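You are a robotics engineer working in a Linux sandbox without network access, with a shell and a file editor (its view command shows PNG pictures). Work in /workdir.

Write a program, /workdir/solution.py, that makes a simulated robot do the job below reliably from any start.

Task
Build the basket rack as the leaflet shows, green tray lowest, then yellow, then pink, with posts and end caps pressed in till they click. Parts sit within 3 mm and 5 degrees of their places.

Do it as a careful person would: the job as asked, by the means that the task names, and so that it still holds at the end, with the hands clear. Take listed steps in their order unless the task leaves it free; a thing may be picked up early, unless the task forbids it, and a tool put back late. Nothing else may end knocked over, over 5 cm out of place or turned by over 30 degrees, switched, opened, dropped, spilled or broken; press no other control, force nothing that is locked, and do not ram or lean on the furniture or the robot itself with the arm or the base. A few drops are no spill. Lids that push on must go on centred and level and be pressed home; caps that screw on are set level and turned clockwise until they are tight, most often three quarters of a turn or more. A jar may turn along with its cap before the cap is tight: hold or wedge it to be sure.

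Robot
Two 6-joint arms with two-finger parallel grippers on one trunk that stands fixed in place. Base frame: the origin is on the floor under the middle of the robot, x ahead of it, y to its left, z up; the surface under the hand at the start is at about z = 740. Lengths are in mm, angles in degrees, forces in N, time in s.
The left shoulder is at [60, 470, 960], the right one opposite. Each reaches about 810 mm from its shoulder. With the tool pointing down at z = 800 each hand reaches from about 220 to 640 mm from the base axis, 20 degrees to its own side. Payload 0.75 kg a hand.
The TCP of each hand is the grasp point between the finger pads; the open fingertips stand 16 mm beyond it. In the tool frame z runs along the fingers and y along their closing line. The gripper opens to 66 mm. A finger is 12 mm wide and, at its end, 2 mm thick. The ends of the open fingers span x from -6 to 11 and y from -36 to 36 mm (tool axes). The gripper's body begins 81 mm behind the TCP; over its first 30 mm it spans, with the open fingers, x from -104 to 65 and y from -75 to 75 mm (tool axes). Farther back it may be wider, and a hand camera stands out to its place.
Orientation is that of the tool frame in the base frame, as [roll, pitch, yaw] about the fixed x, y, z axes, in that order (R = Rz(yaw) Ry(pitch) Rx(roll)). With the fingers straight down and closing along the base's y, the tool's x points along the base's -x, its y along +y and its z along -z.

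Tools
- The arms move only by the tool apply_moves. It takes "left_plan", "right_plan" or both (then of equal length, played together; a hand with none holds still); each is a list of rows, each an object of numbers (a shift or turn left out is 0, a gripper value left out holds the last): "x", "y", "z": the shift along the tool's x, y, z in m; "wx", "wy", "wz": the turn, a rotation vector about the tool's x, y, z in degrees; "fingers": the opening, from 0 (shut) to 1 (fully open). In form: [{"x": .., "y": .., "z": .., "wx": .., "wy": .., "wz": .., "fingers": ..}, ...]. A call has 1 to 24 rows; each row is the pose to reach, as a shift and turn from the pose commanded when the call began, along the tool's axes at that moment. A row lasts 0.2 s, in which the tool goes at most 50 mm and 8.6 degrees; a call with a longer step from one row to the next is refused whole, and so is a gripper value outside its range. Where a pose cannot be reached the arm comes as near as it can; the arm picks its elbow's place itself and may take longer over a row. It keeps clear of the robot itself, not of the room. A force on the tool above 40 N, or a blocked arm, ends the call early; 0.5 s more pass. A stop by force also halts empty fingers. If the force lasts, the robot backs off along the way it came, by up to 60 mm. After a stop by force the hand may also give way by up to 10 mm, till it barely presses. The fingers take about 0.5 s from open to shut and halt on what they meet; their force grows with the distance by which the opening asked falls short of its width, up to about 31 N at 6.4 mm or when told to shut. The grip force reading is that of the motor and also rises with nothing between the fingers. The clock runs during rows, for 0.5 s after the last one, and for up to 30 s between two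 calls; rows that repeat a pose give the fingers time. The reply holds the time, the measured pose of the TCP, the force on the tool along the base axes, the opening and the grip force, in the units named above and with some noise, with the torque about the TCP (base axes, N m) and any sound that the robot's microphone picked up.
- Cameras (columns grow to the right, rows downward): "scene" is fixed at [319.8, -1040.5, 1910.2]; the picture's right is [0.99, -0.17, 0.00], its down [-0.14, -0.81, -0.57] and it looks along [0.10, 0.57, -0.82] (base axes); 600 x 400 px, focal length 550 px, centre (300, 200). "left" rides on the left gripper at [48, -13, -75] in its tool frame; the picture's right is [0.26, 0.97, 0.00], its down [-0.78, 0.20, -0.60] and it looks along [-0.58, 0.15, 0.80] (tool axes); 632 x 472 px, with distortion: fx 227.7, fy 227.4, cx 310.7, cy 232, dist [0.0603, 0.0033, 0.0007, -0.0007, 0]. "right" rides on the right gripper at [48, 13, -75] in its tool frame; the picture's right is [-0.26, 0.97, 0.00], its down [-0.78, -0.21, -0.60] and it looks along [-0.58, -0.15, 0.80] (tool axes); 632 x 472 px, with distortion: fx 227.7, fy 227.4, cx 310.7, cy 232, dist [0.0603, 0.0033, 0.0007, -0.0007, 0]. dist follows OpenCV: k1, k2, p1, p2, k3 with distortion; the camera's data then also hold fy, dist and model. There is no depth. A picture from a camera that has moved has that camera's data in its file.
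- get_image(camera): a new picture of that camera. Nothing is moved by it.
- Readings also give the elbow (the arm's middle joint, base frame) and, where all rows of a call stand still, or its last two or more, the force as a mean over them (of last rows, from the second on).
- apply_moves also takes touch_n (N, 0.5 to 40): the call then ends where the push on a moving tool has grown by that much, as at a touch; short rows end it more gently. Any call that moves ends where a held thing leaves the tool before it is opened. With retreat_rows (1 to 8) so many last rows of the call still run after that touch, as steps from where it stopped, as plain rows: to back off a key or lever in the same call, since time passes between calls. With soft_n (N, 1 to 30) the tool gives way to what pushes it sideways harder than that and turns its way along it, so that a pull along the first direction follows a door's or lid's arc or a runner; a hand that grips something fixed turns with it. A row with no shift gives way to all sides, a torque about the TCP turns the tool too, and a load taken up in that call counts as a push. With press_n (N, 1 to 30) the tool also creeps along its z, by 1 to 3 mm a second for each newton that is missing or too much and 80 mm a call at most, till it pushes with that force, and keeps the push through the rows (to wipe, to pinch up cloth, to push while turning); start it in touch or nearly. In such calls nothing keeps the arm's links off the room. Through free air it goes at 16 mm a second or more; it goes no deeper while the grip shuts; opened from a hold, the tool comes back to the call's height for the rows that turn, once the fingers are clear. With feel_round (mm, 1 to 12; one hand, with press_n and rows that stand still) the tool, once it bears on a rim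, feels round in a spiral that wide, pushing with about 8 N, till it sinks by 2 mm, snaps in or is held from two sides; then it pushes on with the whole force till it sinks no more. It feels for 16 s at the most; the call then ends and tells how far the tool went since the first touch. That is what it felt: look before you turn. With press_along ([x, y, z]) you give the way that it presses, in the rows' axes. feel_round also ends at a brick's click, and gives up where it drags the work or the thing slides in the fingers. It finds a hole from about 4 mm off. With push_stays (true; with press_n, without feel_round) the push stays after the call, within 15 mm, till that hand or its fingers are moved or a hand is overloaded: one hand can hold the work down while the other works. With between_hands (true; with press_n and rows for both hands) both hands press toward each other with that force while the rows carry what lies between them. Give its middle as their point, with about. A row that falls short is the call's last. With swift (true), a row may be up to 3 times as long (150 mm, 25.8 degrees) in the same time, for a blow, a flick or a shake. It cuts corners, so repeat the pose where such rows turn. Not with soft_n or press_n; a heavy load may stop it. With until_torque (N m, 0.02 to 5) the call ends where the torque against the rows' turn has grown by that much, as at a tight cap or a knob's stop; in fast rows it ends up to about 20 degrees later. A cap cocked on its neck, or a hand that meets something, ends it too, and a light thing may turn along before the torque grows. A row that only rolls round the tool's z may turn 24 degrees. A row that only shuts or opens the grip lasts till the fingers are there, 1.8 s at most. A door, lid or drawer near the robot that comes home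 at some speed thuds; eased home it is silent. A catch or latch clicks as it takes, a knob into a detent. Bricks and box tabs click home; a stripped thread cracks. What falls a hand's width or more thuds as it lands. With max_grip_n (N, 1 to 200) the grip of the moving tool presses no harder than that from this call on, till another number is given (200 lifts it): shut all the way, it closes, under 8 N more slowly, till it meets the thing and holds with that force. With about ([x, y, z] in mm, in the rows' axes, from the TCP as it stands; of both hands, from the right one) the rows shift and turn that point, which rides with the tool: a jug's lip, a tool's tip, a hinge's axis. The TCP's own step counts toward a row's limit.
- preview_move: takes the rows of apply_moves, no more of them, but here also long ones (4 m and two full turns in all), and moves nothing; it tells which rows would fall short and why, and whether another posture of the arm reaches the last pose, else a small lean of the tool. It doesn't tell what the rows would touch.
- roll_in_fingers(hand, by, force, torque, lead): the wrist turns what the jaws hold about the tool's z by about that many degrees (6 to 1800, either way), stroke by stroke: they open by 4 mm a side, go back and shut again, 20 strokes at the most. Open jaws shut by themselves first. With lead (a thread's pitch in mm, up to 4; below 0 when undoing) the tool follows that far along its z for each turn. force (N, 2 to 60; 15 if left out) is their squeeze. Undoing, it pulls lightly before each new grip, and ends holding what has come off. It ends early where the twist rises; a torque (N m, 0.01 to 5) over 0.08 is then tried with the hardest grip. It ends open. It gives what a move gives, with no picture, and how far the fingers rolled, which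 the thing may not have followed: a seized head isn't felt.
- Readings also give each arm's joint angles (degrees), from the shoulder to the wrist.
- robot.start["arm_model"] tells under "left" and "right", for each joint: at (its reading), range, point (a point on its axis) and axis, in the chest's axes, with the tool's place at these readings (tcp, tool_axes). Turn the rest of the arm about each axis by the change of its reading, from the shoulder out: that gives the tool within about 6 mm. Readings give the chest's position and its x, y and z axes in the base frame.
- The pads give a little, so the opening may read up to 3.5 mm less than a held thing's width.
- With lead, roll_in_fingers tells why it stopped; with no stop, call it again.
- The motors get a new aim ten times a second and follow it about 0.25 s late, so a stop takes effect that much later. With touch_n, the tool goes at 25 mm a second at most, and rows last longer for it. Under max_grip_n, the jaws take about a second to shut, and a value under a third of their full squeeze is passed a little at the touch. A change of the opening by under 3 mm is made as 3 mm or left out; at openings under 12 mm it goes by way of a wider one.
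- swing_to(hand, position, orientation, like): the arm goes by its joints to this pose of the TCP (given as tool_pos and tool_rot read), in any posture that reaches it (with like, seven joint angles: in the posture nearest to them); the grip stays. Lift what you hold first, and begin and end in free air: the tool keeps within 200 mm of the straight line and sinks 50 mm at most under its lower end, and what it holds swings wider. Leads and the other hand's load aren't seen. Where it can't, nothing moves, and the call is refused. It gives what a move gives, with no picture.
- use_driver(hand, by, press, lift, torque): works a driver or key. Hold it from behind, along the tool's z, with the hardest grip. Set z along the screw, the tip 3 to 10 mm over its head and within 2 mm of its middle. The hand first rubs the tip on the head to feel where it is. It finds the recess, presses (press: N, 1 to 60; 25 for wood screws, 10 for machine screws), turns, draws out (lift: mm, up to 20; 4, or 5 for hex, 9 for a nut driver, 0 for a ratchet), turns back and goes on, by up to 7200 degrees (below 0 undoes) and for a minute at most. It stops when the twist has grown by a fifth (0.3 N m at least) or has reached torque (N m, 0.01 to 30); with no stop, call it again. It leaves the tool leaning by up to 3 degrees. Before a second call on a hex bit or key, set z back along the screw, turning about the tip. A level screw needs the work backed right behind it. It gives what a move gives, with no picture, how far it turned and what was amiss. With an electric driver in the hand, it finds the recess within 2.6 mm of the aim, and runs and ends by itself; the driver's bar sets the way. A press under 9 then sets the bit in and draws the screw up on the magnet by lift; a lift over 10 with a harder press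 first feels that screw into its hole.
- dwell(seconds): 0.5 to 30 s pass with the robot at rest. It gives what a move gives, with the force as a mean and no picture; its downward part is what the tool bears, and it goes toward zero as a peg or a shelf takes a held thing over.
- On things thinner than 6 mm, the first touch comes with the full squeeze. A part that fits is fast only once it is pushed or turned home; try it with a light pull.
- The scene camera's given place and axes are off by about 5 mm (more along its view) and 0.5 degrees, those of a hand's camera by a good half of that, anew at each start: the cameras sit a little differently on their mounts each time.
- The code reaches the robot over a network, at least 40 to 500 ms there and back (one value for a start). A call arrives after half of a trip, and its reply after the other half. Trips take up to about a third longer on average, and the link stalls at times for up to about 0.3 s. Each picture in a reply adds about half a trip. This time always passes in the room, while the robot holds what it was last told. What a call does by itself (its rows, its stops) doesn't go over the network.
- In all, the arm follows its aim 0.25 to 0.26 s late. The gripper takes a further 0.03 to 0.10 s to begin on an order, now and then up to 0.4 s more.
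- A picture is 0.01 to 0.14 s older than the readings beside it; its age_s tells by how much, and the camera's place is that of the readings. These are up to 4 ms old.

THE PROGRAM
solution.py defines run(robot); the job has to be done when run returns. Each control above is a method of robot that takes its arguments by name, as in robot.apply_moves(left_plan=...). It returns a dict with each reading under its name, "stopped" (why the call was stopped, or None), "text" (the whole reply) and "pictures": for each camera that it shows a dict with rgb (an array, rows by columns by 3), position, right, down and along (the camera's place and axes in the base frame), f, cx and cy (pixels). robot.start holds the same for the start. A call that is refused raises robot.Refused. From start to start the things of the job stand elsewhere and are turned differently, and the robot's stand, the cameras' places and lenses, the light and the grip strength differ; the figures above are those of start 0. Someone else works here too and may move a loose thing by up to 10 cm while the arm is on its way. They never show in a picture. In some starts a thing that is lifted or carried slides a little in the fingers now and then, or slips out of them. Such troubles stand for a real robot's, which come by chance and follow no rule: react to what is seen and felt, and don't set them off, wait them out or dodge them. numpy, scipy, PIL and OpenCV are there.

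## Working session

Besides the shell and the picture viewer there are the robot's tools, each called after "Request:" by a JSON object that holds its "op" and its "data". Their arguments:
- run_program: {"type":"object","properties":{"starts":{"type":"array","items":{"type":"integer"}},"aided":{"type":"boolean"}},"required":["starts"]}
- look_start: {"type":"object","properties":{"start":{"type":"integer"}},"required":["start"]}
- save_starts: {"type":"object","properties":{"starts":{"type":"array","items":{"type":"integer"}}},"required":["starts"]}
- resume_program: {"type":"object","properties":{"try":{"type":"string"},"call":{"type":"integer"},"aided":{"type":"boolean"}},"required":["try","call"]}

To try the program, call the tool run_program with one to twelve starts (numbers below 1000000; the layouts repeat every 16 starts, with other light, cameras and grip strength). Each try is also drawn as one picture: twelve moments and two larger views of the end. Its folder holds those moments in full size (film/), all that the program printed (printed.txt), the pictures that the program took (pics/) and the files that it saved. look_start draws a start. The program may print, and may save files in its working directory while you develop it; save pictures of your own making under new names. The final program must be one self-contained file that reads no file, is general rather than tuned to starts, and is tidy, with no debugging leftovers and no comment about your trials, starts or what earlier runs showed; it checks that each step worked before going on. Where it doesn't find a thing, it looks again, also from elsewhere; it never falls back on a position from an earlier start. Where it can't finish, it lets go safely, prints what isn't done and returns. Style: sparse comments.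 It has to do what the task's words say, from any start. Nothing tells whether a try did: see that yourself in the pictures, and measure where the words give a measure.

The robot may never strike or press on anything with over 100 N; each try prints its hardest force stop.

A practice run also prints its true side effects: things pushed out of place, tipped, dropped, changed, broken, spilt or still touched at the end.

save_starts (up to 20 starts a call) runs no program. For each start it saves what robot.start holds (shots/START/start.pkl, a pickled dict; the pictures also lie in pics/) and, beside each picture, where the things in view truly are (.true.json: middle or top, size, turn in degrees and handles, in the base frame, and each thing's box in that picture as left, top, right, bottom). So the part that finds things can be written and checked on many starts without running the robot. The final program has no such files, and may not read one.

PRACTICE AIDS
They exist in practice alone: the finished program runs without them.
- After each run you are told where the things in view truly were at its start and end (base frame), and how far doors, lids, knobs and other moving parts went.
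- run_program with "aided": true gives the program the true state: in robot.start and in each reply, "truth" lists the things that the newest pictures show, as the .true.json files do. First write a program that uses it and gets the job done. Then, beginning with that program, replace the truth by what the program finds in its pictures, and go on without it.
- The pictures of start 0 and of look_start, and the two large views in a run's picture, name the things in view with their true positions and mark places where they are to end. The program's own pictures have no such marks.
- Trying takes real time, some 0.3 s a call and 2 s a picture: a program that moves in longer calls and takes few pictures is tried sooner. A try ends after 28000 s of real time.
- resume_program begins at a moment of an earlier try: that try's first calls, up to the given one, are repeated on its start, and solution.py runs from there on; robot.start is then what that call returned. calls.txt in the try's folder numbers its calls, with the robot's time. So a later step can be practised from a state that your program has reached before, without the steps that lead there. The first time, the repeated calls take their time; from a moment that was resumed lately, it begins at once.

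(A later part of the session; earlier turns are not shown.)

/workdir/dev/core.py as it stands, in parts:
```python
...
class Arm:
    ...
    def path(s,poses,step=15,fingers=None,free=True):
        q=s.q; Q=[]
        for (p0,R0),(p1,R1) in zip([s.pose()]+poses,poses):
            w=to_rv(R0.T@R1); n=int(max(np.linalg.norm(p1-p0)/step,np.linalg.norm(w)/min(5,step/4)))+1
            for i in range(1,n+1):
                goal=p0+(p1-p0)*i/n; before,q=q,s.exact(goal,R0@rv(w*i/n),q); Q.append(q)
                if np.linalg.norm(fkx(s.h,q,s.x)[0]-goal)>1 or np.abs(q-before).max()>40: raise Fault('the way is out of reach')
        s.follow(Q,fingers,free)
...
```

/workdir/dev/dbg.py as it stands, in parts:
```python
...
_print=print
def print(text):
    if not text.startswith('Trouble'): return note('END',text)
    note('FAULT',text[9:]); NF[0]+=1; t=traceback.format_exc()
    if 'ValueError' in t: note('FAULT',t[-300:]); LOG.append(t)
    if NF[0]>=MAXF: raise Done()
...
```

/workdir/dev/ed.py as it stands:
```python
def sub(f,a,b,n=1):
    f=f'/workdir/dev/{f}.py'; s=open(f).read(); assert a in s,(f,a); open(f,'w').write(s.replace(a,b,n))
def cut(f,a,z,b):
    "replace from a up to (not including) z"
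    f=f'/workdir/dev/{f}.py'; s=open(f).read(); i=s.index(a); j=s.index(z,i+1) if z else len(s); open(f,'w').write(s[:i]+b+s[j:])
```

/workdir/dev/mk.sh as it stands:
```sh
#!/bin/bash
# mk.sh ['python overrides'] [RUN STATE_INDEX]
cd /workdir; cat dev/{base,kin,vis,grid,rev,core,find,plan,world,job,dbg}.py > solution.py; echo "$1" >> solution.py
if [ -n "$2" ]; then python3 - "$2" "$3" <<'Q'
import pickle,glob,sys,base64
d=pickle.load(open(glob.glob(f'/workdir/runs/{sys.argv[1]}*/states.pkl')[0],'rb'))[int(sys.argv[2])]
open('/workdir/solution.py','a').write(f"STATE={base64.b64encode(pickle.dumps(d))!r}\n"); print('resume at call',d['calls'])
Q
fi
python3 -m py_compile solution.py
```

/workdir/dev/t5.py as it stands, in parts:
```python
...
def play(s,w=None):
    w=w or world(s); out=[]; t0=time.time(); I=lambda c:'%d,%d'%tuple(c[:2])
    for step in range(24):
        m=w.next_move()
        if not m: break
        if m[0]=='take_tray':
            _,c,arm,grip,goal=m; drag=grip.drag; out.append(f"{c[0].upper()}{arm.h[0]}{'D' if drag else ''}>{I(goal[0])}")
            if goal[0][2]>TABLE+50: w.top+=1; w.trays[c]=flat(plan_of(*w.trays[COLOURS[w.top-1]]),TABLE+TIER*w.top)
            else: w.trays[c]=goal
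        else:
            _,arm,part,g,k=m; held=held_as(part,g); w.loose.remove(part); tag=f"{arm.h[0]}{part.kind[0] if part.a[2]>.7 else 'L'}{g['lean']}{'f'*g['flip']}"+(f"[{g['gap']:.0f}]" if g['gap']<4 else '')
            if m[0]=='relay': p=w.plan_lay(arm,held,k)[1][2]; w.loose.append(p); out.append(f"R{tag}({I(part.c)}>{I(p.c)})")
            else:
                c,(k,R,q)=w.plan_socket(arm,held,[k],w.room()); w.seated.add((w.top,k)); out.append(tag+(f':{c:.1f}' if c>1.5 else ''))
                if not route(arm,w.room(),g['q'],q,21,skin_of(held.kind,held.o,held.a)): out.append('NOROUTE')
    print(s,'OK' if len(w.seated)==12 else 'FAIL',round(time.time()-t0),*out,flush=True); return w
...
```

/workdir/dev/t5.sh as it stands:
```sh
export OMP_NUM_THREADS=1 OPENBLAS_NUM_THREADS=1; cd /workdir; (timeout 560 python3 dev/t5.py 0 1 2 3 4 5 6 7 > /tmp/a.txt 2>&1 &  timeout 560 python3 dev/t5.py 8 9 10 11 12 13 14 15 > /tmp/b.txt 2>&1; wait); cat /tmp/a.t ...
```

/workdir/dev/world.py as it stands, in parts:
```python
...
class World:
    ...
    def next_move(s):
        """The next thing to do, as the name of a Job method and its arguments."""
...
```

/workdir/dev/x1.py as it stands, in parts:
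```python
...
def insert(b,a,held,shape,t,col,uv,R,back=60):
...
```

```bash
cd /workdir; sed -n 1,215p dev/job.py
```

```text
'# The job'
'# Survey poses: x, y, z, bearing, lean, roll.'
TOUR={'right':[(420,-620,950,0,-22,0),(420,-470,950,10,-22,0),(500,-400,930,-25,-8,0),(410,-310,940,0,-22,0),(390,-170,930,20,-18,0),(490,-230,930,45,0,0),
               (530,-170,930,5,28,0),(540,-270,930,85,30,0),(560,-200,930,45,40,150),(530,-40,930,50,40,150),(480,0,930,55,20,0)],
      'left':[(410,260,950,0,-22,0),(380,120,930,-15,-18,0),(490,190,930,15,-3,0),(540,250,930,-85,30,0),(490,30,930,-45,15,0),
              (560,160,930,-45,40,-150),(470,-60,920,-55,38,-150),(420,0,920,-45,18,0)]}
class Job(World):
    def __init__(s,robot):
        s.bot=Bot(robot); super().__init__([s.bot.arm['right'],s.bot.arm['left']])
        s.busy=s.arms[0]; s.held=s.carried=s.focus=s.intent=None; s.dice=np.random.default_rng(0); s.parked=set(); s.lost=0; s.strayed=set(); s.retry=False; s.rest=None
    def other(s,arm): return s.arms[arm is s.arms[0]]
    def other_solids(s,arm): return arm_solids(s.other(arm),s.other(arm).q)
    def load(s,arm):
        if s.held and arm is s.busy: return skin_of(s.held.kind,s.held.o,s.held.a)
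    def travel(s,arm,q,w=None):
        way=route(arm,s.room(extra=s.other_solids(arm)),arm.q,q,max(w or 0,arm.width),s.load(arm))
        if not way: raise Fault('no clear way')
        s.parked.discard(arm); arm.follow(way,w and min(1,w/66),False)
    def park(s,arm):
        if arm not in s.parked:
            s.travel(arm,ik(arm.h,[300,SH[arm.h][1]*1.1,1050],DOWN)); s.parked.add(arm)
    def go(s,arm,q,w=None):
        s.park(s.other(arm))
        if not s.held: s.busy=arm
        s.travel(arm,q,w)

    def survey(s):
        views=[]
        for arm in s.arms:
            own=[]
            for pose in TOUR[arm.h]:
                s.go(arm,ik(arm.h,np.array(pose[:3],float),toolR(*pose[3:]))); own.append(arm.look())
            arm.wood=wood_tone(own); views+=own
            for v in own: v.kinds=kinds(v,arm.wood)
        s.study(views)
    def study(s,views):
        trays=np.array([rough_tray(views,c)[1] for c in COLOURS])
        for sure,margin in ((40,4),(8,1.5)):
            seen=[(v,k,find_grid(v,COLOURS[k],*flat(t),sure)) for v in views for k,t in enumerate(trays) if np.hypot(*(v.p[:2]-t[:2]))<420]
            seen=[(v,k,g['R'].T@(v.p-g['p']),g['R'].T@v.R) for v,k,g in seen if g and g['n']>45 and g['margin']>margin]
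            trays=s.bot.calibrate(seen,trays)
            for v in views: s.bot.arm[v.hand].place(v)
        note('cal',trays.ravel())
        s.trays={c:flat(t) for c,t in zip(COLOURS,trays)}; s.edges,s.leaflet,s.holders=furniture(views)
        s.strayed={c for k,c in enumerate(COLOURS) if not any(sighting[1]==k for sighting in seen)}; s.update_parts(views); s.focus=s.trays['green'][0]
    def update_parts(s,views,centre=None):
        near,right,left=s.edges; free=(MAPX>near)&(MAPY>right)&(MAPY<left)&(MAPX<900); cells=np.stack([MAPX,MAPY],-1)
        if s.leaflet is not None: u,w=local(s.leaflet,MAPX,MAPY); free&=(u<-10)|(abs(w)>300)
        away=np.zeros(free.shape) if centre is None else np.hypot(MAPX-centre[0],MAPY-centre[1])
        free&=away<240; seen=lambda z:cv2.erode((top_map(views,z+11,['white'])[1]>.15).astype(np.uint8),np.ones((15,15),np.uint8))>0
        standing=[] if centre is None else s.check_sockets(views); floors=[]; upright=np.ones(free.shape,bool) if s.leaflet is None else (u<-130)|(abs(w)>300)
        for v in views:
            for part in s.fitted()+standing: v.hide(part.shape,part.o,UP)
        for n,(p,R) in enumerate(s.trays[c] for c in COLOURS):
            gap=rect_gap(plan_of(p,R),cells,(128,76)); inside=gap==0; free&=~inside; upright&=gap>20
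            if n>=s.top and centre is not None: floors.append((p[2]+GRID_Z,inside&(away<240)))
        cell=lambda p:tuple(np.clip((p.c[:2]-cells[0,0])//2,0,np.array(free.shape)-1).astype(int))
        for z,area in [(TABLE,free)]+floors:
            area=area&seen(z)
            if not area.any(): continue
            sure=area&(away<170); found=[p for p in find_parts(views,area,upright,z,centre is not None) if sure[cell(p)]]
            s.loose=found+[p for p in s.loose if not sure[cell(p)] and all(np.linalg.norm(p.c-f.c)>15 for f in found)]
        s.loose+=standing; note('parts',sum(p.kind=='post' for p in s.loose),sum(p.kind=='cap' for p in s.loose))
    def check_sockets(s,views):
        """The parts that stand loose in the rack's open sockets."""
        out=[]
        for k in s.vacant():
            H=s.socket(k); part=s.lodger(k); s.loose=[p for p in s.loose if p is not part]
            if len(seen_in(views,H))>1:
                part=max((Part(s.kind,H-UP*d,UP).refit(views,(1.5,1.5,2),4,floor=H[2]+1) for d in (2,6)),key=lambda p:p.good)
                x,y,z=part.o+part.a*(part.long-8); pale=top_map(views,z,['pale'],np.array([[x]]),np.array([[y]]))[0].item(); note('  socket',k,round(part.good,2),round(pale,2))
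                if part.good<.45 or pale<.5: continue
            if part and s.bot.snaps>len(s.seated): s.seated.add((s.top,k))
            elif part: out.append(part)
        return out
    def vantages(s,arm,c,far=(220,),leans=(0,15,30),skip=()):
        """Postures from which the arm's camera has a clear view of a point, past the fingers and their load, with their costs."""
        room=s.room(); sight=s.room(skip); home=bearing(c-SH[arm.h]); load=s.load(arm); out=[]
        for turn in (0,-25,25,-50,50):
            for lean in leans:
                for side in (0,) if load is None else (-.55,.55):
                    for dist in far:
                        R=toolR(home+turn,lean); d=R@unit([-.1,side,1]); q=arm.solve(c-d*dist-R@MOUNT[arm.h][0],R)
                        if q is None or (room.posture(arm,q,66 if load is None else 21,load)<[15,TABLE+105]).any(): continue
                        if sight.gap(c-d*np.arange(60,dist,15)[:,None])>3: out.append((strain(q)+abs(turn)/100+abs(q[5])/150+abs(dist-far[0])/200+ramp(lean,30,55),q))
        return sorted(out,key=lambda t:t[0])
    def look(s,arm):
        v=arm.look()
        if s.held and arm is s.busy: s.check_held(arm,v); p,R=v.tool; v.hide(s.held.shape,p+R@s.held.o,R@s.held.a)
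        return v
    def look_round(s,c,n=3):
        """Pictures of a place from a few well-spread points."""
        arms=[s.busy] if s.held else s.arms; views=[]; c=np.array(c,float)
        options=[(cost+(arm is not s.busy)+.5*s.dice.random(),arm,q) for arm in arms for cost,q in s.vantages(arm,c,(220,300,160),(0,15,30,42,52))]
        while options and len(views)<n:
            crowd=lambda arm,q:sum(3*ramp(np.linalg.norm(fk(arm.h,q)[0]-v.tool[0]),140,0) for v in views)
            _,arm,q=options.pop(int(np.argmin([cost+crowd(arm,q) for cost,arm,q in options])))
            s.go(arm,q,None if s.held else 66); views.append(s.look(arm))
        return views
    def see_tray(s,v,colour,pose=None,sure=4,pivot=(0,0,0)):
        for part in s.fitted():
            if part.o[2]>s.trays[COLOURS[s.top]][0][2]: v.hide(part.shape,part.o,UP)
        n=COLOURS.index(colour); p,R=pose or s.trays[colour]; g=find_grid(v,colour,p,R,sure,pivot,TABLE+n*TIER if n<=s.top and not pose else None)
        if not g: note('  grid',colour,None); return None
        shift=np.linalg.norm(g['p']-p+(g['R']-R)@pivot); note('  grid',colour[0],g['n'],round(g['margin']),round(g['cost']),round(shift,1))
        if trusted(g) and shift<2.5*sure or g['n']>24 and shift<5 and g['margin']>1 and g['cost']<18: return g['p'],g['R']
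    def confirm_tray(s,v,colour,sure=4):
        pose=s.see_tray(v,colour,sure=sure)
        if not pose: s.strayed.add(colour); raise Fault(f'the {colour} tray is not where it was')
        s.place_tray(colour,*pose)
    def update_trays(s,views):
        """Brings the trays in view up to date; the next one to go on the rack may be at any height."""
        for n,colour in list(enumerate(COLOURS))[s.top:]:
            heights=[TABLE+n*TIER] if n==s.top else TABLE+np.arange(0,n*TIER+30,27.5) if n==s.top+1 else [TABLE]
            old=bearing(s.trays[colour][1][:,0]); found=[]
            for (score,t),z in sorted(((rough_tray(views,colour,z),z) for z in heights),key=lambda t:-t[0][0])[:3]:
                if score>.2 and not found:
                    t[2]=old+(t[2]-old+90)%180-90; found=[g for g in (find_grid(v,colour,*flat(t,z),30) for v in views) if trusted(g)]
            if found: g=max(found,key=lambda g:g['n']); s.place_tray(colour,g['p'],g['R']); s.strayed.discard(colour); note('  tray',colour,g['p'],to_rpy(g['R']))
        s.check_stacked()
    def check_stacked(s):
        if s.top<2 and not s.vacant():
            p,R=s.trays[COLOURS[s.top+1]]; below=flat(s.rack,TABLE+(s.top+1)*TIER); e=(p+FEET@R.T)[:,None]-(below[0]+FEET@below[1].T)
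            s.top+=bool((np.abs(e)<[7,7,4.5]).all(2).any(1).all())
    def rescan(s,c):
        c=np.r_[c[:2],max([TABLE]+[p[2]+44 for p,R in s.trays.values() if rect_gap(plan_of(p,R),c)<25])]
        views=s.look_round(c); note('rescan',np.array(c),len(views))
        if views: s.update_trays(views); s.update_parts(views,c)
    def search_table(s,everywhere=False):
        near,right,left=s.edges
        spots=[np.array([near+x,y,TABLE]) for x in (100,290,470) for y in np.linspace(right+120,left-120,5)]
        p,R=flat(s.rack); ring=[(-185,0),(185,0),(-85,135),(85,135),(-85,-135),(85,-135),(0,0)]
        spots=[c for c in spots if rect_gap(s.rack,c)>70]+[p+R@[u,v,0] for u,v in ring]
        beside=[s.trays[colour][0]+Rz(t)[:,0]*100 for colour in s.strayed for t in (180,60,300,120,240,0)]
        for c in beside+sorted(spots,key=lambda c:np.hypot(*(c-s.focus)[:2])):
            if everywhere or s.strayed or s.lacking()>s.lost: s.rescan(c)
        s.lost=s.lacking()
    def lacking(s):
        known=[p.kind for p in s.loose+[s.held] if p]+['cap' if n==2 else 'post' for n,k in s.seated]
        return max(0,8-known.count('post'))+max(0,4-known.count('cap'))

    def recheck(s,part,views):
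        fit=part.refit(views,(3,3,1.5),3,(12,8,5,3,2))
        if part.kind=='post' and abs(part.a[2])<.7:
            fit=fit.settle(views,trust=.1)
            if fit.good<.7: fit=max(fit,part.settle(views,True,.1),key=lambda p:p.good)
        if part.kind=='cap' and len(views)>1 and (fit.good<.72 or fit.a[2]<.9): fit=fit.tumble(views,.08)
        note('  part',fit.c-part.c,round(fit.good,2),'turned'*bool(fit.a@part.a<0))
        if min(fit.good,fit.refit(views[-1:],(1,1,1),1,(3,2)).good+.1)<(.58 if part.kind=='cap' and len(views)>1 else .4-.1*(part.kind=='cap')): raise Fault('the part is not where it was')
        fit=fit.level(); same=fit.a@part.a>.97 and np.linalg.norm(fit.c-part.c)<8; part.o,part.a=fit.o,fit.a
        return same
    def take(s,arm,part,g):
        s.focus=part.c; s.intent=arm,grip_pose(part,g); s.go(arm,g['q'],g['w']); views=[arm.look()]
        if not s.recheck(part,views): return False
        p,R=grip_pose(part,g); arm.line(way_in(g,p,R)[1],R); views.append(arm.look())
        if not s.recheck(part,views): return False
        for other in s.loose:
            if other is not part and np.linalg.norm(other.c-part.c)<90:
                fit=other.refit(views,(2,2,1),2)
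                if fit.good>.45: other.o,other.a=fit.o,fit.a
        found=try_grip(arm,s.room([part]),part,g,g['variants'])
        if not found: return False
        g=found[1]; p,R=grip_pose(part,g); pre=way_in(g,p,R)[1]
        arm.servo(p+(pre-p)*.45,R,n=2,fingers=g['w']/66); e=arm.servo(p,R,step=6)
        if np.linalg.norm(e)>4.5: raise Fault('the fingers did not reach the part')
        arm.grip(0); note('  grip',e,arm.width,round(g['gap'],1))
        if not 16<arm.width<24: raise Fault('the grip missed')
        s.held=held_as(part,g); s.loose.remove(part)
        arm.line(arm.pose()[0]+UP*45,R,step=10,free=False)
        return True
    def check_held(s,arm,v):
        h=s.held; cams=[(v,*arm.eye())]; pivot=-h.o@h.a; c=h.o+pivot*h.a; side=np.cross(h.a,[0,1,0])
        if arm.width<14: raise Fault('the part has left the fingers')
        if h.vague: return
        fit=lambda o,a:fit_round(h.shape,o,a,cams,(2,.7,2),3,pivot,bias=.15); worth=lambda f:f['good']+.5*f['ends']
        best=fit(h.o,h.a)
        if worth(best)<(1.15 if h.kind=='post' else .9):
            note('  held poor',round(best['good'],2),round(best['ends'],2))
            starts=[(c+h.a*d+side*e-rv([0,t,0])@h.a*pivot,rv([0,t,0])@h.a) for d in (0,-5,5,-11,11) for e in (0,-4,4) for t in (0,-10,10)]
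            best=max([best]+[fit(*t) for t in starts],key=lambda f:worth(f)-.05*(f is not best))
            if h.kind=='post':
                back=max((fit(best['o']+best['a']*(h.long+d),-best['a']) for d in (0,7,-7)),key=worth)
                if worth(back)>worth(best)+.15: best=back
        note('  held',best['o']-h.o,round(np.degrees(np.linalg.norm(best['a']-h.a)),1),round(best['good'],2),round(best['ends'],2))
        h.good=best['good']*(best['a']@h.a>.9)
        if best['good']>.3: h.o,h.a=best['o'],best['a']
    def find_socket(s,v,H):
        f=fit_round(RING,H,UP,[(v,v.p,v.R)],(2,2,.4),.01,reach=(6,4,3,2)); note('  ring',f['o']-H,round(f['good'],2),f['n'])
        return f['n']>11,f['o'] if f['good']>.4 and f['n']>11 else None
    def press(s,arm,most,sink):
        """Pushes straight down, harder and harder, till a snap is heard."""
        q0=arm.qc; p0=arm.pose()[0]; snaps=s.bot.snaps
        with suppress(Fault):
            for force in range(4,most+1,4):
                arm.lean([-UP*force]*2,q0)
                if s.bot.snaps>snaps or np.linalg.norm(arm.pose()[0]-p0)>sink: break
            note('  press',force,arm.pose()[0]-p0,arm.force); arm.lean([-UP*f for f in (force/2+2,4,4)],q0)
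    def rub(s,arm):
        """Leans on a held part that stands on its socket's rim and stirs it, so that its chamfer can draw it in."""
        side=3 if s.held.kind=='cap' else 1.5
        arm.lean([-UP*3]+[Rz(t)[:,0]*side-UP*6 for t in range(0,720,60)]+[-UP*6,-UP*2],arm.qc)
    def seat(s,arm,sockets):
        colour=COLOURS[s.top]; plan=s.plan_socket(arm,s.held,sockets,s.room())[1]
        if not plan: return s.lay(arm,s.other(arm))
        centre=s.trays[colour][0]+UP*GRID_Z; s.focus=centre
        options=s.vantages(arm,centre,(200,250),(0,15,30,42))
        if options: s.go(arm,min(options,key=lambda t:t[0]+np.abs(t[1]-plan[2]).sum()/100)[1])
        v=s.look(arm)
        if options: s.confirm_tray(v,colour)
        plan=s.plan_socket(arm,s.held,sockets,s.room())[1]
        if not plan or s.held.good<.58: return s.lay(arm,s.other(arm))
        k,R0,q=plan; H=s.socket(k); held=s.held; s.intent=arm,(H-R0@held.o,R0); s.go(arm,q); snaps=s.bot.snaps
        def aim(dz,off=0):
            R=rv(np.degrees(np.cross(R0@held.a,UP)))@R0; return H+UP*dz+off-R@held.o,R
        def error(): p,R=arm.pose(); return p+R@held.o-H
```

```bash
cd /workdir; sed -n 216,420p dev/job.py; cat dev/off.py
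```

```text
        def measure():
            nonlocal H
            v=s.look(arm); pose=s.see_tray(v,colour)
            if held.good<.45: raise Fault('the part has shifted in the fingers')
            if pose: s.place_tray(colour,*pose)
            shown,ring=s.find_socket(v,s.socket(k))
            if shown and not pose and ring is None: raise Fault('the socket is not where it was')
            H=s.socket(k) if ring is None else ring
        arm.line(*aim(30)); arm.line(*aim(13),step=8); measure()
        for off in [0,0]+[2.3*Rz(t)[:,0] for t in (0,180,120,300,240,60)]:
            arm.line(*aim(5,off),step=6); measure(); arm.servo(*aim(4,off),tol=np.array([.9,.9,2]),n=3)
            note('  at',error()); arm.path([aim(dz,off) for dz in (1,-.5,-1.5,-2.5,-5.5)],step=1.5,free=False); note('  in',error(),arm.force)
            if -2.8<=error()[2]<2.5: s.rub(arm); note('  rub',error(),arm.force)
            if error()[2]<-2.8: break
            arm.line(*aim(6),step=4,free=False)
        else: raise Fault('the part does not enter the socket')
        if s.bot.snaps==snaps: s.press(arm,28,5)
        p,R=arm.pose(); s.held=None; arm.grip(32); arm.line(p-R[:,2]*38+UP*8,R,step=10,free=False)
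        for _ in range(3):
            if s.bot.snaps==snaps: s.press_home(arm,s.standing(arm,held.kind,H),R)
        if s.bot.snaps==snaps: s.loose.append(s.standing(arm,held.kind,H)); raise Fault('the part does not click')
        s.seated.add((s.top,k))
    def standing(s,arm,kind,H):
        v=arm.look(); shape=Part(kind,H,UP).shape
        f=fit_round(shape,H-UP*6,UP,[(v,v.p,v.R)],(.7,.7,1.5),3,floor=H[2]+1); note('  stands',f['o']-H,np.degrees(f['a'][:2]),round(f['good'],2))
        if f['good']<.3: raise Fault('the part has left its socket')
        return Part(kind,f['o'],f['a'])
    def press_home(s,arm,part,R):
        """Presses a part that stands in its socket on its top, with shut fingers."""
        corner=TIPS[(TIPS@R[2]).argmin()]; depth=5 if part.kind=='post' else 0; back=arm.pose()[0]
        p=part.o+part.a*part.long+unit(R[:,2]*[1,1,0])*depth*.5-R@corner; above=np.r_[back[:2],p[2]+14]
        arm.line(above,R); arm.grip(0); arm.servo(p+UP*8,R,tol=1,n=3); arm.servo(p+UP*2,R,n=2,step=4); arm.line(p-UP*(depth+1.5),R,step=2,free=False)
        note('  touch',arm.pose()[0]-p,arm.force); s.press(arm,32,8); arm.line(p+UP*14,R,step=6,free=False); arm.line(above,R); arm.grip(32); arm.line(back,R)
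    def fetch(s,arm,part,g,k):
        if s.take(arm,part,g): s.seat(arm,[k])
    def relay(s,arm,part,g,taker):
        if s.take(arm,part,g): s.lay(arm,taker)
    def nudge(s,arm,part,way,R):
        s.focus=part.c; arm.mishaps.append((way[2],R)); s.go(arm,arm.solve(way[0],R),0)
        if s.recheck(part,[arm.look()]):
            arm.servo(way[1]+part.c-s.focus,R,n=2); arm.servo(way[2]+part.c-s.focus,R,step=6,n=2); arm.line(way[3],R,step=6,free=False); arm.line(way[4],R,step=10)
            s.rescan(part.c+(way[3]-way[2])*.8)
    def lay(s,arm,taker):
        s.look(arm); plan=next(filter(None,(s.plan_lay(arm,s.held,to)[1] for to in (taker,arm,None))),None)
        if not plan: raise Fault('no place to lay the part')
        p,R,part=plan; s.focus=part.c; s.intent=arm,(p,R); s.go(arm,arm.solve(p+UP*60,R)); s.look(arm)
        R=rv(np.degrees(np.cross(R@s.held.a,part.a)))@R; p=part.o-R@s.held.o; p[2]=max(p[2]+.3,TABLE+1.5-(jaws(21)@R[2]).min())
        arm.line(p+UP*10,R); arm.servo(p,R,step=4,n=2); s.held=None; s.loose.append(part); arm.grip(32); arm.line(p+UP*60,R,step=10)
        s.recheck(part,[arm.look()])

    def take_tray(s,colour,arm,grip,goal):
        stacking=goal[0][2]>TABLE+50; eye=None; s.intent=arm,grip.tool(*s.trays[colour])
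        if stacking:
            eye=s.watch(arm,colour,grip,goal); turn=Rz(180*(goal[1][:,0]@s.trays[COLOURS[s.top]][1][:,0]<0)); p,R=s.trays[COLOURS[s.top]]
            goal=flat(plan_of(p,R@turn),p[2]+TIER+32)
        s.focus=s.trays[colour][0]; way,R=rim_way(grip,s.trays[colour]); s.busy=arm
        (s.travel if stacking else s.go)(arm,arm.solve(way[3],R),grip.w)
        for k in (2,1):
            s.confirm_tray(arm.look(),colour)
            way,R=rim_way(grip,s.trays[colour]); arm.servo(way[k],R,tol=1.5,n=2)
        arm.servo(way[0],R,tol=1,step=7,n=3); arm.grip(0); note('  rim',arm.width,arm.force)
        if not 3<arm.width<(19 if grip.drag else 15): raise Fault('the grip missed the rim')
        s.rest=s.trays[colour]; s.carried=colour,grip,arm.bias
        if grip.drag: arm.follow(s.plan_haul(arm,colour,grip,s.rest,goal),free=False)
        elif stacking: s.carry(arm,colour,grip,goal); s.lower_on_posts(arm,eye,colour,grip,turn)
        else: s.carry(arm,colour,grip,(goal[0]+UP*20,goal[1])); s.set_down(arm,grip,goal)
        s.let_go(arm)
        s.confirm_tray((eye or arm).look(),colour,15 if grip.drag else 6); note('  put',s.trays[colour][0],to_rpy(s.trays[colour][1]))
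        if stacking:
            s.check_stacked()
            if COLOURS[s.top]!=colour: raise Fault('the tray does not sit on the posts')
    def set_down(s,arm,grip,goal):
        arm.line(*grip.tool(goal[0]+UP*8,goal[1]),step=6); arm.line(*grip.tool(*goal),step=4,free=False)
    def put_back(s,arm):
        """Takes the tray back to where it lay, as high as may be, since its far end may hang low."""
        colour,grip,_=s.carried; p,R=grip.tray(*arm.pose()); now=flat(plan_of(p,R),p[2])
        lifts=(120,80,45,10) if np.hypot(*(p-s.rest[0])[:2])>25 else (4,)
        arm.follow(s.plan_haul(arm,colour,grip,now,(s.rest[0]+UP*20,s.rest[1]),lifts),free=False); s.set_down(arm,grip,s.rest)
    def let_go(s,arm):
        colour,grip,arm.bias=s.carried; pose=grip.tray(*arm.pose()); s.carried=None
        if arm.width<3 and not grip.drag and s.tray_gap(s.rack,plan_of(*pose))>0: pose=flat(plan_of(*pose))
        s.place_tray(colour,*pose); s.focus=pose[0]
        arm.grip(grip.w); p,R=arm.pose(); arm.line(p-R[:,2]*48,R,step=8); arm.line(p-R[:,2]*48+UP*35,R)
    def plan_haul(s,arm,colour,grip,*course):
        cost,Q=haul(arm,s.room([colour],extra=s.other_solids(arm)),grip,*course); note('  haul',round(cost,1))
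        if Q is None: raise Fault('no clear way for the tray')
        return [arm.exact(*arm.nominal(q),q,2) for q in Q[1:]]
    def check_carried(s,arm,colour,grip):
        v=arm.look(); p,R=grip.tray(*v.tool); c=p+R@grip.pivot
        for droop in (0,8,16,24):
            Rd=R@rv([0,-droop*np.sign(grip.pivot[0]),0]); pose=s.see_tray(v,colour,(c-Rd@grip.pivot,Rd),4,grip.pivot)
            if pose: note('  carried',to_rv(R.T@pose[1])); return grip.adjust(v.tool,pose)
        raise Fault('the tray is not in the hand')
    def carry(s,arm,colour,grip,goal):
        """Lifts the gripped tray and takes it to the goal in stages, looking between them that it still sits well in the fingers."""
        arm.gain=.6; s.rest=flat(plan_of(*s.rest),s.rest[0][2]); p,R=grip.tool(*s.rest); arm.line(p+UP*30,R,step=6); s.check_carried(arm,colour,grip)
        Q=s.plan_haul(arm,colour,grip,(s.rest[0]+UP*30,s.rest[1]),goal)
        for stage in np.array_split(Q,len(Q)//7+1): arm.follow(stage); s.check_carried(arm,colour,grip)
    def watch(s,arm,colour,grip,goal):
        """Sets the other hand where its camera sees the rack's top and the tray that is to come."""
        eye=s.other(arm); top=COLOURS[s.top]; s.focus=s.trays[top][0]
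        Q=haul(arm,s.room([colour]),grip,s.trays[colour],goal)[1]; c=goal[0]-UP*75; skin=grip.skin()
        aside=lambda room:all(room.posture(arm,q,12,skin)[0]>=20 for q in Q[::-2])
        options=[q for cost,q in s.vantages(eye,c,(300,340,380,420),(42,50,58),[colour]) if aside(Room(arm_solids(eye,q)))]
        if not options: eye=arm; options=[q for cost,q in s.vantages(arm,c,(220,300),skip=[colour])]
        if not options: raise Fault('no place to see the rack from')
        s.go(eye,options[0],66); s.confirm_tray(eye.look(),top)
        return eye
    def leg_errors(s,pose,turn):
        p,R=s.trays[COLOURS[s.top]]
        return pose[0]+FEET@pose[1].T-p-(FEET+UP*TIER)@(R@turn).T
    def lower_on_posts(s,arm,eye,colour,grip,turn):
        """The far legs go in first: the grip lets that end ride on the posts under the tray's own weight till it drops in."""
        top=COLOURS[s.top]; end=-np.sign(grip.pivot[0]); far=FEET[:,0]*end>0
        def measure(hanging):
            v=eye.look(); p,R=arm.pose(); below=s.see_tray(v,top)
            pose=s.see_tray(v,colour,grip.tray(p,R),7) or s.see_tray(arm.look(),colour,grip.tray(p,R),6,grip.pivot)
            if not pose: raise Fault('the tray is not in the hand')
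            if below: s.place_tray(top,*below)
            if hanging: grip.adjust((p,R),pose)
            e=s.leg_errors(pose,turn); note('  legs',e[~far].mean(0),e[far].mean(0),'roll',round(e[0,2]-e[1,2],1),arm.force); return e
        def aim(near,away,off=(0,0,0)):
            p,R=s.trays[top]
            return grip.tool(p+R[:,2]*(TIER+(near+away)/2)+off,R@turn@Ry(end*np.degrees((near-away)/252)))
        def stir(near,away,r): return [aim(near,away,Rz(t)[:,0]*r) for t in range(0,720,60)]+[aim(near,away)]
        measure(True)
        for attempt in range(5):
            arm.line(*aim(24,20),step=6); measure(True); arm.servo(*aim(20,15),n=3,step=6); measure(True)
            arm.line(*aim(16,1),step=2,free=False)
            for r in (0,1.5,2.5):
                if r: arm.path(stir(16,1,r),step=3,free=False)
                if measure(False)[far,2].max()<7: break
            else: continue
            arm.path([aim(z,0) for z in (13,11,10,9,6)],step=2,free=False)
            for r in (0,1.5,2.5):
                if r: arm.path(stir(7,0,r)+[aim(6,0)],step=3,free=False)
                if measure(False)[:,2].max()<8.7: break
            else: continue
            arm.line(*aim(-1,-1),step=2,free=False)
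            if measure(False)[:,2].max()<5: return
        raise Fault('the legs do not enter the posts')

    def back_off(s):
        """After a fault: frees the hand, unless it still holds a post or cap, and raises it."""
        arm=s.busy
        if s.intent: s.intent[0].mishaps.append(s.intent[1]); s.intent=None
        if s.held and arm.width<14: s.held=None; s.focus=np.r_[arm.pose()[0][:2],TABLE]
        if s.carried:
            s.strayed.add(s.carried[0])
            if arm.width>3 and not s.carried[1].drag:
                with suppress(Fault): s.put_back(arm)
            return s.let_go(arm)
        if not s.held: arm.grip(max(arm.width,30))
        p,R=arm.pose()
        for step in (UP*45,UP*30-R[:,2]*25,-R[:,2]*30):
            if arm.solve(p+step,R) is not None: return arm.line(p+step,R,step=10)
    def step(s):
        """Makes one move, or tells that there is none."""
        s.search_table(); s.retry=s.held is not None and not s.retry
        if s.held:
            if s.retry and s.held.kind==s.kind: s.seat(s.busy,[k for k in s.far_first() if not s.lodger(k)])
            else: s.lay(s.busy,s.busy)
            return True
        move=not s.strayed and s.next_move()
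        if move: getattr(s,move[0])(*move[1:])
        return bool(move)
    def build(s):
        troubled=searched=False
        for _ in range(70):
            try:
                if troubled:
                    troubled=False; s.back_off()
                    if s.focus is not None: s.rescan(s.focus)
                if s.focus is None: s.survey()
                if len(s.seated)==12: return
                if s.step(): searched=False
                elif searched: return
                else: searched=True; s.search_table(True)
            except (Fault,ValueError) as fault: print(f'Trouble: {fault}'); troubled=True
    def finish(s):
        """Puts down whatever a hand still holds and takes both hands clear."""
        for _ in range(3):
            with suppress(Fault):
                if s.held or s.carried: s.back_off()
                if s.held: s.lay(s.busy,None)
        for arm in s.arms:
            with suppress(Fault): s.park(arm)
    def undone(s):
        left=[]
        for n,colour in enumerate(COLOURS):
            missing=sum((n,k) not in s.seated for k in range(4))
            if n>s.top: left.append(f'the {colour} tray is not on the rack')
            if missing: left.append(f"the {colour} tray lacks {missing} {'end cap' if n==2 else 'post'}(s)")
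        if s.bot.snaps<len(s.seated): left.append('a part that had clicked has come loose again')
        return left
def run(robot):
    job=Job(robot)
    try: job.build()
    finally:
        job.finish(); left=job.undone()
        print('Not done: '+'; '.join(left)+'.' if left else 'The rack is built: all posts and end caps have clicked.')
import sys,glob,pickle,numpy as np,cv2
sys.path.insert(0,'/workdir'); import solution as S; from solution import *
np.set_printoptions(precision=1,suppress=True,linewidth=200)
class Fake:
    class Refused(Exception): pass
def load(run,call=None,idx=None):
    "Job in the state of the last checkpoint at or before call, readings of that call"
    d=glob.glob(f'/workdir/runs/{run}')[0]; ST=pickle.load(open(d+'/states.pkl','rb')); L,D,X=pickle.load(open(d+'/log.pkl','rb'))
    st=ST[idx] if idx is not None else [t for t in ST if t['calls']<=call][-1]; call=call or st['calls']
    r=Fake(); r.start=[l[2] for l in L[:call] if l and 'left_tool_pos' in l[2]][-1]
    j=Job(r); restore(j,st); j.D=D; j.L=L; S.BOT[0]=j.bot; return j
def view(j,n):
    v=View.__new__(View); v.__dict__.update(j.D[n-1]); v.rgb=cv2.imdecode(v.rgb,1)
    if 'size' not in v.__dict__: v.size=np.array([v.w,v.h]); v.K=v.K-[[0,0,.5],[0,0,.5],[0,0,0]]
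    v.kinds=kinds(v,j.bot.arm[v.hand].wood); v.open=v.past_fingers(); return v
```

```bash
cd /workdir; python3 - <<'Q'
import sys; sys.path.insert(0,'dev')
from ed import *
sub('dbg',"def print(text):\n    if not text","def print(text,*a,**k):\n    if a or k or not JOB[0]: return _print(text,*a,**k)\n    if not text")
sub('t5',"        m=w.next_move()\n","        m=len(w.seated)<12 and w.next_move()\n")
Q
dev/mk.sh ''; bash dev/t5.sh
```

```text
0 OK 6 YlD>590,272 RrL68[4](460,-98>427,-678) GrD>570,-30 lp45 rL60 lp45 rL60 Yl>570,-30 lL68 rp45 rp55 rL60 Pr>570,-30 lc55 rc45 lc45 rc45
1 OK 7 YlD>609,222 GrD>510,-100 lp45 lp45 rp45 rp45 Yl>510,-100 rp62 rL68 rL68 rL112f Pr>510,-100 lc55 lc45 rc45 rc45
2 OK 13 YlD>587,290 Rrc25(510,-23>440,-678) GrD>580,-10 lp45 rL60[2] lp45 rp45 Yl>580,-10 lp45 rL50 rp55:2.7 rL112f PrD>594,-518 Pr>580,-10 lc55 rc45 rc55:3.7 rc45
3 OK 5 YlD>616,294 GrD>600,0 rL60 lp55 rp45 lp45 Yl>600,0 rp55 lL50[-1] rL68 rL68:2.4 Pr>600,0 rc55 lc55 rc45 lc45
4 OK 15 YlD>616,284 GrD>600,-10 lp45 rL68 lp45 rp45 Yl>600,-10 RrL90(360,-249>348,-18) lL60 rL60 rL68:2.0 rL112f:1.6 PrD>589,-518 Pr>600,-10 lc55 rc55 lc45 rc45
5 OK 3 YlD>598,293 GrD>570,-10 lp45 rp45 lp45 rp45 Yl>570,-10 lp45 rp45 rL60:1.6 rL68[4] Pr>570,-10 lc55 rc45 lc45 rc45
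6 OK 5 YlD>569,289 GrD>560,-20 lp45 rL68 lp45 rL50 Yl>560,-20 lL60 rp45 rp55:1.6 rL60 Pr>560,-20 lc45 rc45 lc45 rc45
7 OK 7 YlD>570,285 RrL60[2](438,-134>378,-678) GrD>560,-10 lp45 rL60 lp45 rp45 Yl>560,-10 lp45 rp45 rL60[2] rL60[1] Pr>560,-10 lc45 rc45 lc45 rc45
8 OK 6 YlD>565,292 GrD>580,-10 lp45 rp45 lp45 rp45 Yl>580,-10 lL60 rL68 rL68 rL60 Pr>580,-10 lc55 rc55 lc45 rc45
9 OK 6 YlD>583,279 GrD>570,-20 lp45 rL90[-1]:3.0 lp45 rp45 Yl>570,-20 lL60 rp45 rL68 rL60 PrD>583,-458 Pr>570,-20 lc55 rc45 lc45 rc45
10 OK 6 YlD>566,280 GrD>560,-20 lL68[2]:2.1 rp45 lp45 rp45 Yl>560,-20 lp45 rp45 rL68 rL60[2] Pr>560,-20 lc45 rc45 lc45 rc45
11 OK 7 YlD>602,293 GrD>590,-10 lp45 rL60 lL60[2]:2.0 rp45 Yl>590,-10 lL50[3] rp45 rp55:3.7 lL90f:2.5 Pr>590,-10 lc55 rc45:2.6 lc45 rc45
12 OK 9 YlD>556,240 GrD>530,-70 lL60[-1] rL60[4] lL60 rp45 Yl>530,-70 lL68 rL50 rp45 rL68[2] Pr>530,-70 lc55 rc45 lc45 rc45
13 OK 18 YlD>622,305 Gr>600,0 rL60 lp45 RrL112[2](425,-296>428,-630) rL60 lp45 Yl>600,0 rp55 lL60[2] rp45 rL90f:2.1 PrD>672,-428 Pr>600,0 rc55 lc55 rc45 lc45
14 OK 10 YlD>587,289 GrD>590,-10 lp45 rp45 lp45 rL60 Yl>590,-10 lL90f:1.6 rL68 rL68 rL50[4] PrD>620,-493 Pr>590,-10 lc55 rc55 lc45 rc45
15 FAIL 4 YlD>596,285 GrD>580,-20 lL68[3] rL60 lp45 rp45 Yl>580,-20 lL68 rp45 rL90f:2.0
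```

Request:
{"op": "run_program", "data": {"starts": [23,24,25,26,27]}}

```text
start 23: the program ran to its end; ended at 949 s after 629 calls; force stops 0; side effects: none; picture: runs/033_start23/film.png
truly, at the start (base frame, mm): basket tray middle [572.0, -160.0, 762.0], turned -90.0 degrees; basket tray middle [568.0, 166.0, 762.0], turned -94.0 degrees; basket tray middle [580.0, -470.0, 762.0], turned -91.0 degrees; rack post middle [412.0, 73.0, 786.0], turned -90.0 degrees; rack post middle [412.0, 18.0, 786.0], turned -90.0 degrees; rack post middle [412.0, -37.0, 786.0], turned -90.0 degrees; rack post middle [439.0, -135.0, 751.0], turned 20.0 degrees; rack post middle [442.0, -198.0, 751.0], turned 108.0 degrees; rack post middle [412.0, -282.0, 786.0], turned -90.0 degrees; rack post middle [337.0, -260.0, 782.0], turned -96.0 degrees; rack post middle [443.0, -428.0, 751.0], turned -116.0 degrees; end cap middle [364.0, 128.0, 750.0], turned -73.0 degrees; end cap middle [440.0, 140.0, 750.0], turned -126.0 degrees; end cap middle [380.0, -558.0, 750.0], turned -39.0 degrees; end cap middle [424.0, -607.0, 750.0], turned 143.0 degrees
truly, at the end (base frame, mm): basket tray middle [560.0, -20.0, 762.0], turned -90.0 degrees; basket tray middle [560.0, -19.0, 872.0], turned -90.0 degrees; basket tray middle [560.0, -19.0, 982.0], turned -90.0 degrees; rack post middle [634.0, 106.0, 820.0], turned -102.0 degrees; rack post middle [486.0, 106.0, 820.0], turned -90.0 degrees; rack post middle [634.0, -146.0, 820.0], turned -121.0 degrees; rack post middle [486.0, -146.0, 930.0], turned -71.0 degrees; rack post middle [486.0, -146.0, 820.0], turned -99.0 degrees; rack post middle [634.0, -146.0, 930.0], turned 153.0 degrees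; rack post middle [487.0, 107.0, 930.0], turned -111.0 degrees; end cap middle [486.0, 108.0, 1008.0], turned -104.0 degrees; end cap middle [634.0, 107.0, 1008.0], turned -30.0 degrees; end cap middle [486.0, -145.0, 1008.0], turned -114.0 degrees; end cap middle [634.0, -145.0, 1008.0], turned 113.0 degrees
201/53 FAULT the yellow tray is not where it was
494/129 FAULT the part does not enter the socket
629/154 END The rack is built: all posts and end caps have clicked.
629/154 END faults 2 cpu 52

start 24: the program ran to its end; ended at 845 s after 524 calls; force stops 0; side effects: none; picture: runs/033_start24/film.png
truly, at the start (base frame, mm): basket tray middle [591.0, -147.0, 762.0], turned -87.0 degrees; basket tray middle [562.0, 181.0, 762.0], turned -97.0 degrees; basket tray middle [584.0, -500.0, 762.0], turned -88.0 degrees; rack post middle [356.0, 114.0, 751.0], turned -70.0 degrees; rack post middle [412.0, 17.0, 786.0], turned -90.0 degrees; rack post middle [412.0, -38.0, 786.0], turned -90.0 degrees; rack post middle [417.0, -182.0, 751.0], turned 81.0 degrees; rack post middle [466.0, -253.0, 751.0], turned -92.0 degrees; rack post middle [412.0, -283.0, 786.0], turned -90.0 degrees; rack post middle [412.0, -338.0, 786.0], turned -90.0 degrees; rack post middle [380.0, -450.0, 750.0], turned -123.0 degrees; end cap middle [331.0, 203.0, 750.0], turned -105.0 degrees; end cap middle [426.0, 176.0, 750.0], turned 114.0 degrees; end cap middle [416.0, -491.0, 750.0], turned -107.0 degrees; end cap middle [458.0, -588.0, 750.0], turned 52.0 degrees
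truly, at the end (base frame, mm): basket tray middle [556.0, -20.0, 762.0], turned -86.0 degrees; basket tray middle [555.0, -20.0, 872.0], turned -86.0 degrees; basket tray middle [555.0, -20.0, 982.0], turned -86.0 degrees; rack post middle [473.0, 100.0, 820.0], turned -78.0 degrees; rack post middle [472.0, 100.0, 930.0], turned -68.0 degrees; rack post middle [491.0, -152.0, 930.0], turned -69.0 degrees; rack post middle [491.0, -152.0, 820.0], turned 37.0 degrees; rack post middle [639.0, -141.0, 820.0], turned -178.0 degrees; rack post middle [638.0, -141.0, 930.0], turned 38.0 degrees; end cap middle [619.0, 111.0, 1008.0], turned -15.0 degrees; end cap middle [472.0, 101.0, 1008.0], turned -142.0 degrees; end cap middle [490.0, -151.0, 1008.0], turned -2.0 degrees; end cap middle [637.0, -140.0, 1008.0], turned 175.0 degrees
524/138 END The rack is built: all posts and end caps have clicked.
524/138 END faults 0 cpu 44

start 25: the program ran to its end; ended at 1007 s after 566 calls; force stops 0; side effects: none; picture: runs/033_start25/film.png
truly, at the start (base frame, mm): basket tray middle [606.0, -157.0, 762.0], turned -93.0 degrees; basket tray middle [583.0, 190.0, 762.0], turned -83.0 degrees; basket tray middle [751.0, -516.0, 762.0], turned -79.0 degrees; rack post middle [336.0, 132.0, 751.0], turned -83.0 degrees; rack post middle [412.0, 17.0, 786.0], turned -90.0 degrees; rack post middle [412.0, -38.0, 786.0], turned -90.0 degrees; rack post middle [420.0, -128.0, 754.0], turned -173.0 degrees; rack post middle [407.0, -164.0, 750.0], turned 124.0 degrees; rack post middle [412.0, -283.0, 786.0], turned -90.0 degrees; rack post middle [412.0, -338.0, 786.0], turned -90.0 degrees; rack post middle [522.0, -360.0, 751.0], turned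 -146.0 degrees; end cap middle [397.0, 204.0, 750.0], turned -94.0 degrees; end cap middle [447.0, 172.0, 750.0], turned -100.0 degrees; end cap middle [346.0, -430.0, 750.0], turned -88.0 degrees; end cap middle [400.0, -496.0, 750.0], turned 27.0 degrees
truly, at the end (base frame, mm): basket tray middle [566.0, -20.0, 762.0], turned -87.0 degrees; basket tray middle [566.0, -21.0, 872.0], turned -87.0 degrees; basket tray middle [566.0, -21.0, 982.0], turned -87.0 degrees; rack post middle [633.0, 109.0, 930.0], turned 179.0 degrees; rack post middle [647.0, -142.0, 820.0], turned -144.0 degrees; rack post middle [499.0, -150.0, 930.0], turned -51.0 degrees; rack post middle [646.0, -143.0, 930.0], turned -131.0 degrees; rack post middle [499.0, -150.0, 820.0], turned -116.0 degrees; rack post middle [486.0, 102.0, 930.0], turned -101.0 degrees; end cap middle [633.0, 109.0, 1008.0], turned -4.0 degrees; end cap middle [485.0, 101.0, 1008.0], turned 5.0 degrees; end cap middle [498.0, -151.0, 1008.0], turned 151.0 degrees; end cap middle [646.0, -143.0, 1008.0], turned -31.0 degrees
166/42 FAULT the part does not enter the socket
566/138 END The rack is built: all posts and end caps have clicked.
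566/138 END faults 1 cpu 47

start 26: the program ran to its end; ended at 1047 s after 567 calls; force stops 0; side effects: none; picture: runs/033_start26/film.png
truly, at the start (base frame, mm): basket tray middle [571.0, -171.0, 762.0], turned -92.0 degrees; basket tray middle [572.0, 155.0, 762.0], turned -90.0 degrees; basket tray middle [619.0, -510.0, 762.0], turned -81.0 degrees; rack post middle [411.0, 127.0, 751.0], turned 84.0 degrees; rack post middle [412.0, 17.0, 786.0], turned -90.0 degrees; rack post middle [412.0, -38.0, 786.0], turned -90.0 degrees; rack post middle [444.0, -175.0, 751.0], turned 98.0 degrees; rack post middle [412.0, -228.0, 786.0], turned -90.0 degrees; rack post middle [412.0, -283.0, 786.0], turned -90.0 degrees; rack post middle [412.0, -338.0, 786.0], turned -90.0 degrees; rack post middle [437.0, -423.0, 754.0], turned -69.0 degrees; end cap middle [432.0, 192.0, 750.0], turned -110.0 degrees; end cap middle [429.0, 147.0, 750.0], turned 82.0 degrees; end cap middle [345.0, -397.0, 750.0], turned 161.0 degrees; end cap middle [458.0, -469.0, 750.0], turned -15.0 degrees
truly, at the end (base frame, mm): basket tray middle [563.0, -25.0, 762.0], turned -90.0 degrees; basket tray middle [563.0, -25.0, 872.0], turned -90.0 degrees; basket tray middle [563.0, -24.0, 982.0], turned -90.0 degrees; rack post middle [638.0, 101.0, 930.0], turned 85.0 degrees; rack post middle [490.0, 102.0, 820.0], turned -81.0 degrees; rack post middle [488.0, -150.0, 930.0], turned 175.0 degrees; rack post middle [636.0, -152.0, 930.0], turned -128.0 degrees; rack post middle [488.0, -151.0, 820.0], turned -100.0 degrees; rack post middle [636.0, -152.0, 820.0], turned -121.0 degrees; rack post middle [490.0, 102.0, 930.0], turned -138.0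 degrees; end cap middle [638.0, 101.0, 1008.0], turned -37.0 degrees; end cap middle [490.0, 102.0, 1008.0], turned -172.0 degrees; end cap middle [489.0, -150.0, 1008.0], turned 56.0 degrees; end cap middle [636.0, -151.0, 1008.0], turned -59.0 degrees
222/56 FAULT the tray is not in the hand
567/140 END The rack is built: all posts and end caps have clicked.
567/140 END faults 1 cpu 51

start 27: the program ran to its end; ended at 833 s after 536 calls; force stops 0; side effects: none; picture: runs/033_start27/film.png
truly, at the start (base frame, mm): basket tray middle [581.0, -170.0, 762.0], turned -93.0 degrees; basket tray middle [604.0, 199.0, 762.0], turned -84.0 degrees; basket tray middle [563.0, -490.0, 762.0], turned -92.0 degrees; rack post middle [441.0, 114.0, 750.0], turned 87.0 degrees; rack post middle [455.0, 37.0, 751.0], turned 86.0 degrees; rack post middle [412.0, -38.0, 786.0], turned -90.0 degrees; rack post middle [447.0, -97.0, 751.0], turned -103.0 degrees; rack post middle [381.0, -168.0, 751.0], turned 55.0 degrees; rack post middle [412.0, -283.0, 786.0], turned -90.0 degrees; rack post middle [412.0, -338.0, 786.0], turned -90.0 degrees; rack post middle [412.0, -393.0, 786.0], turned -90.0 degrees; end cap middle [351.0, 124.0, 750.0], turned -91.0 degrees; end cap middle [393.0, 167.0, 750.0], turned -100.0 degrees; end cap middle [351.0, -471.0, 750.0], turned 102.0 degrees; end cap middle [379.0, -602.0, 750.0], turned 166.0 degrees
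truly, at the end (base frame, mm): basket tray middle [570.0, -16.0, 762.0], turned -89.0 degrees; basket tray middle [570.0, -15.0, 872.0], turned -90.0 degrees; basket tray middle [569.0, -16.0, 982.0], turned -90.0 degrees; rack post middle [643.0, 111.0, 820.0], turned 83.0 degrees; rack post middle [645.0, -141.0, 820.0], turned -112.0 degrees; rack post middle [495.0, 110.0, 820.0], turned -83.0 degrees; rack post middle [498.0, -143.0, 820.0], turned -85.0 degrees; rack post middle [643.0, 111.0, 930.0], turned -27.0 degrees; rack post middle [497.0, -142.0, 930.0], turned -44.0 degrees; rack post middle [495.0, 110.0, 930.0], turned -154.0 degrees; rack post middle [645.0, -141.0, 930.0], turned -140.0 degrees; end cap middle [494.0, 110.0, 1008.0], turned 29.0 degrees; end cap middle [642.0, 111.0, 1008.0], turned -14.0 degrees; end cap middle [496.0, -142.0, 1008.0], turned -3.0 degrees; end cap middle [644.0, -141.0, 1008.0], turned -58.0 degrees
536/135 END The rack is built: all posts and end caps have clicked.
536/135 END faults 0 cpu 42
```

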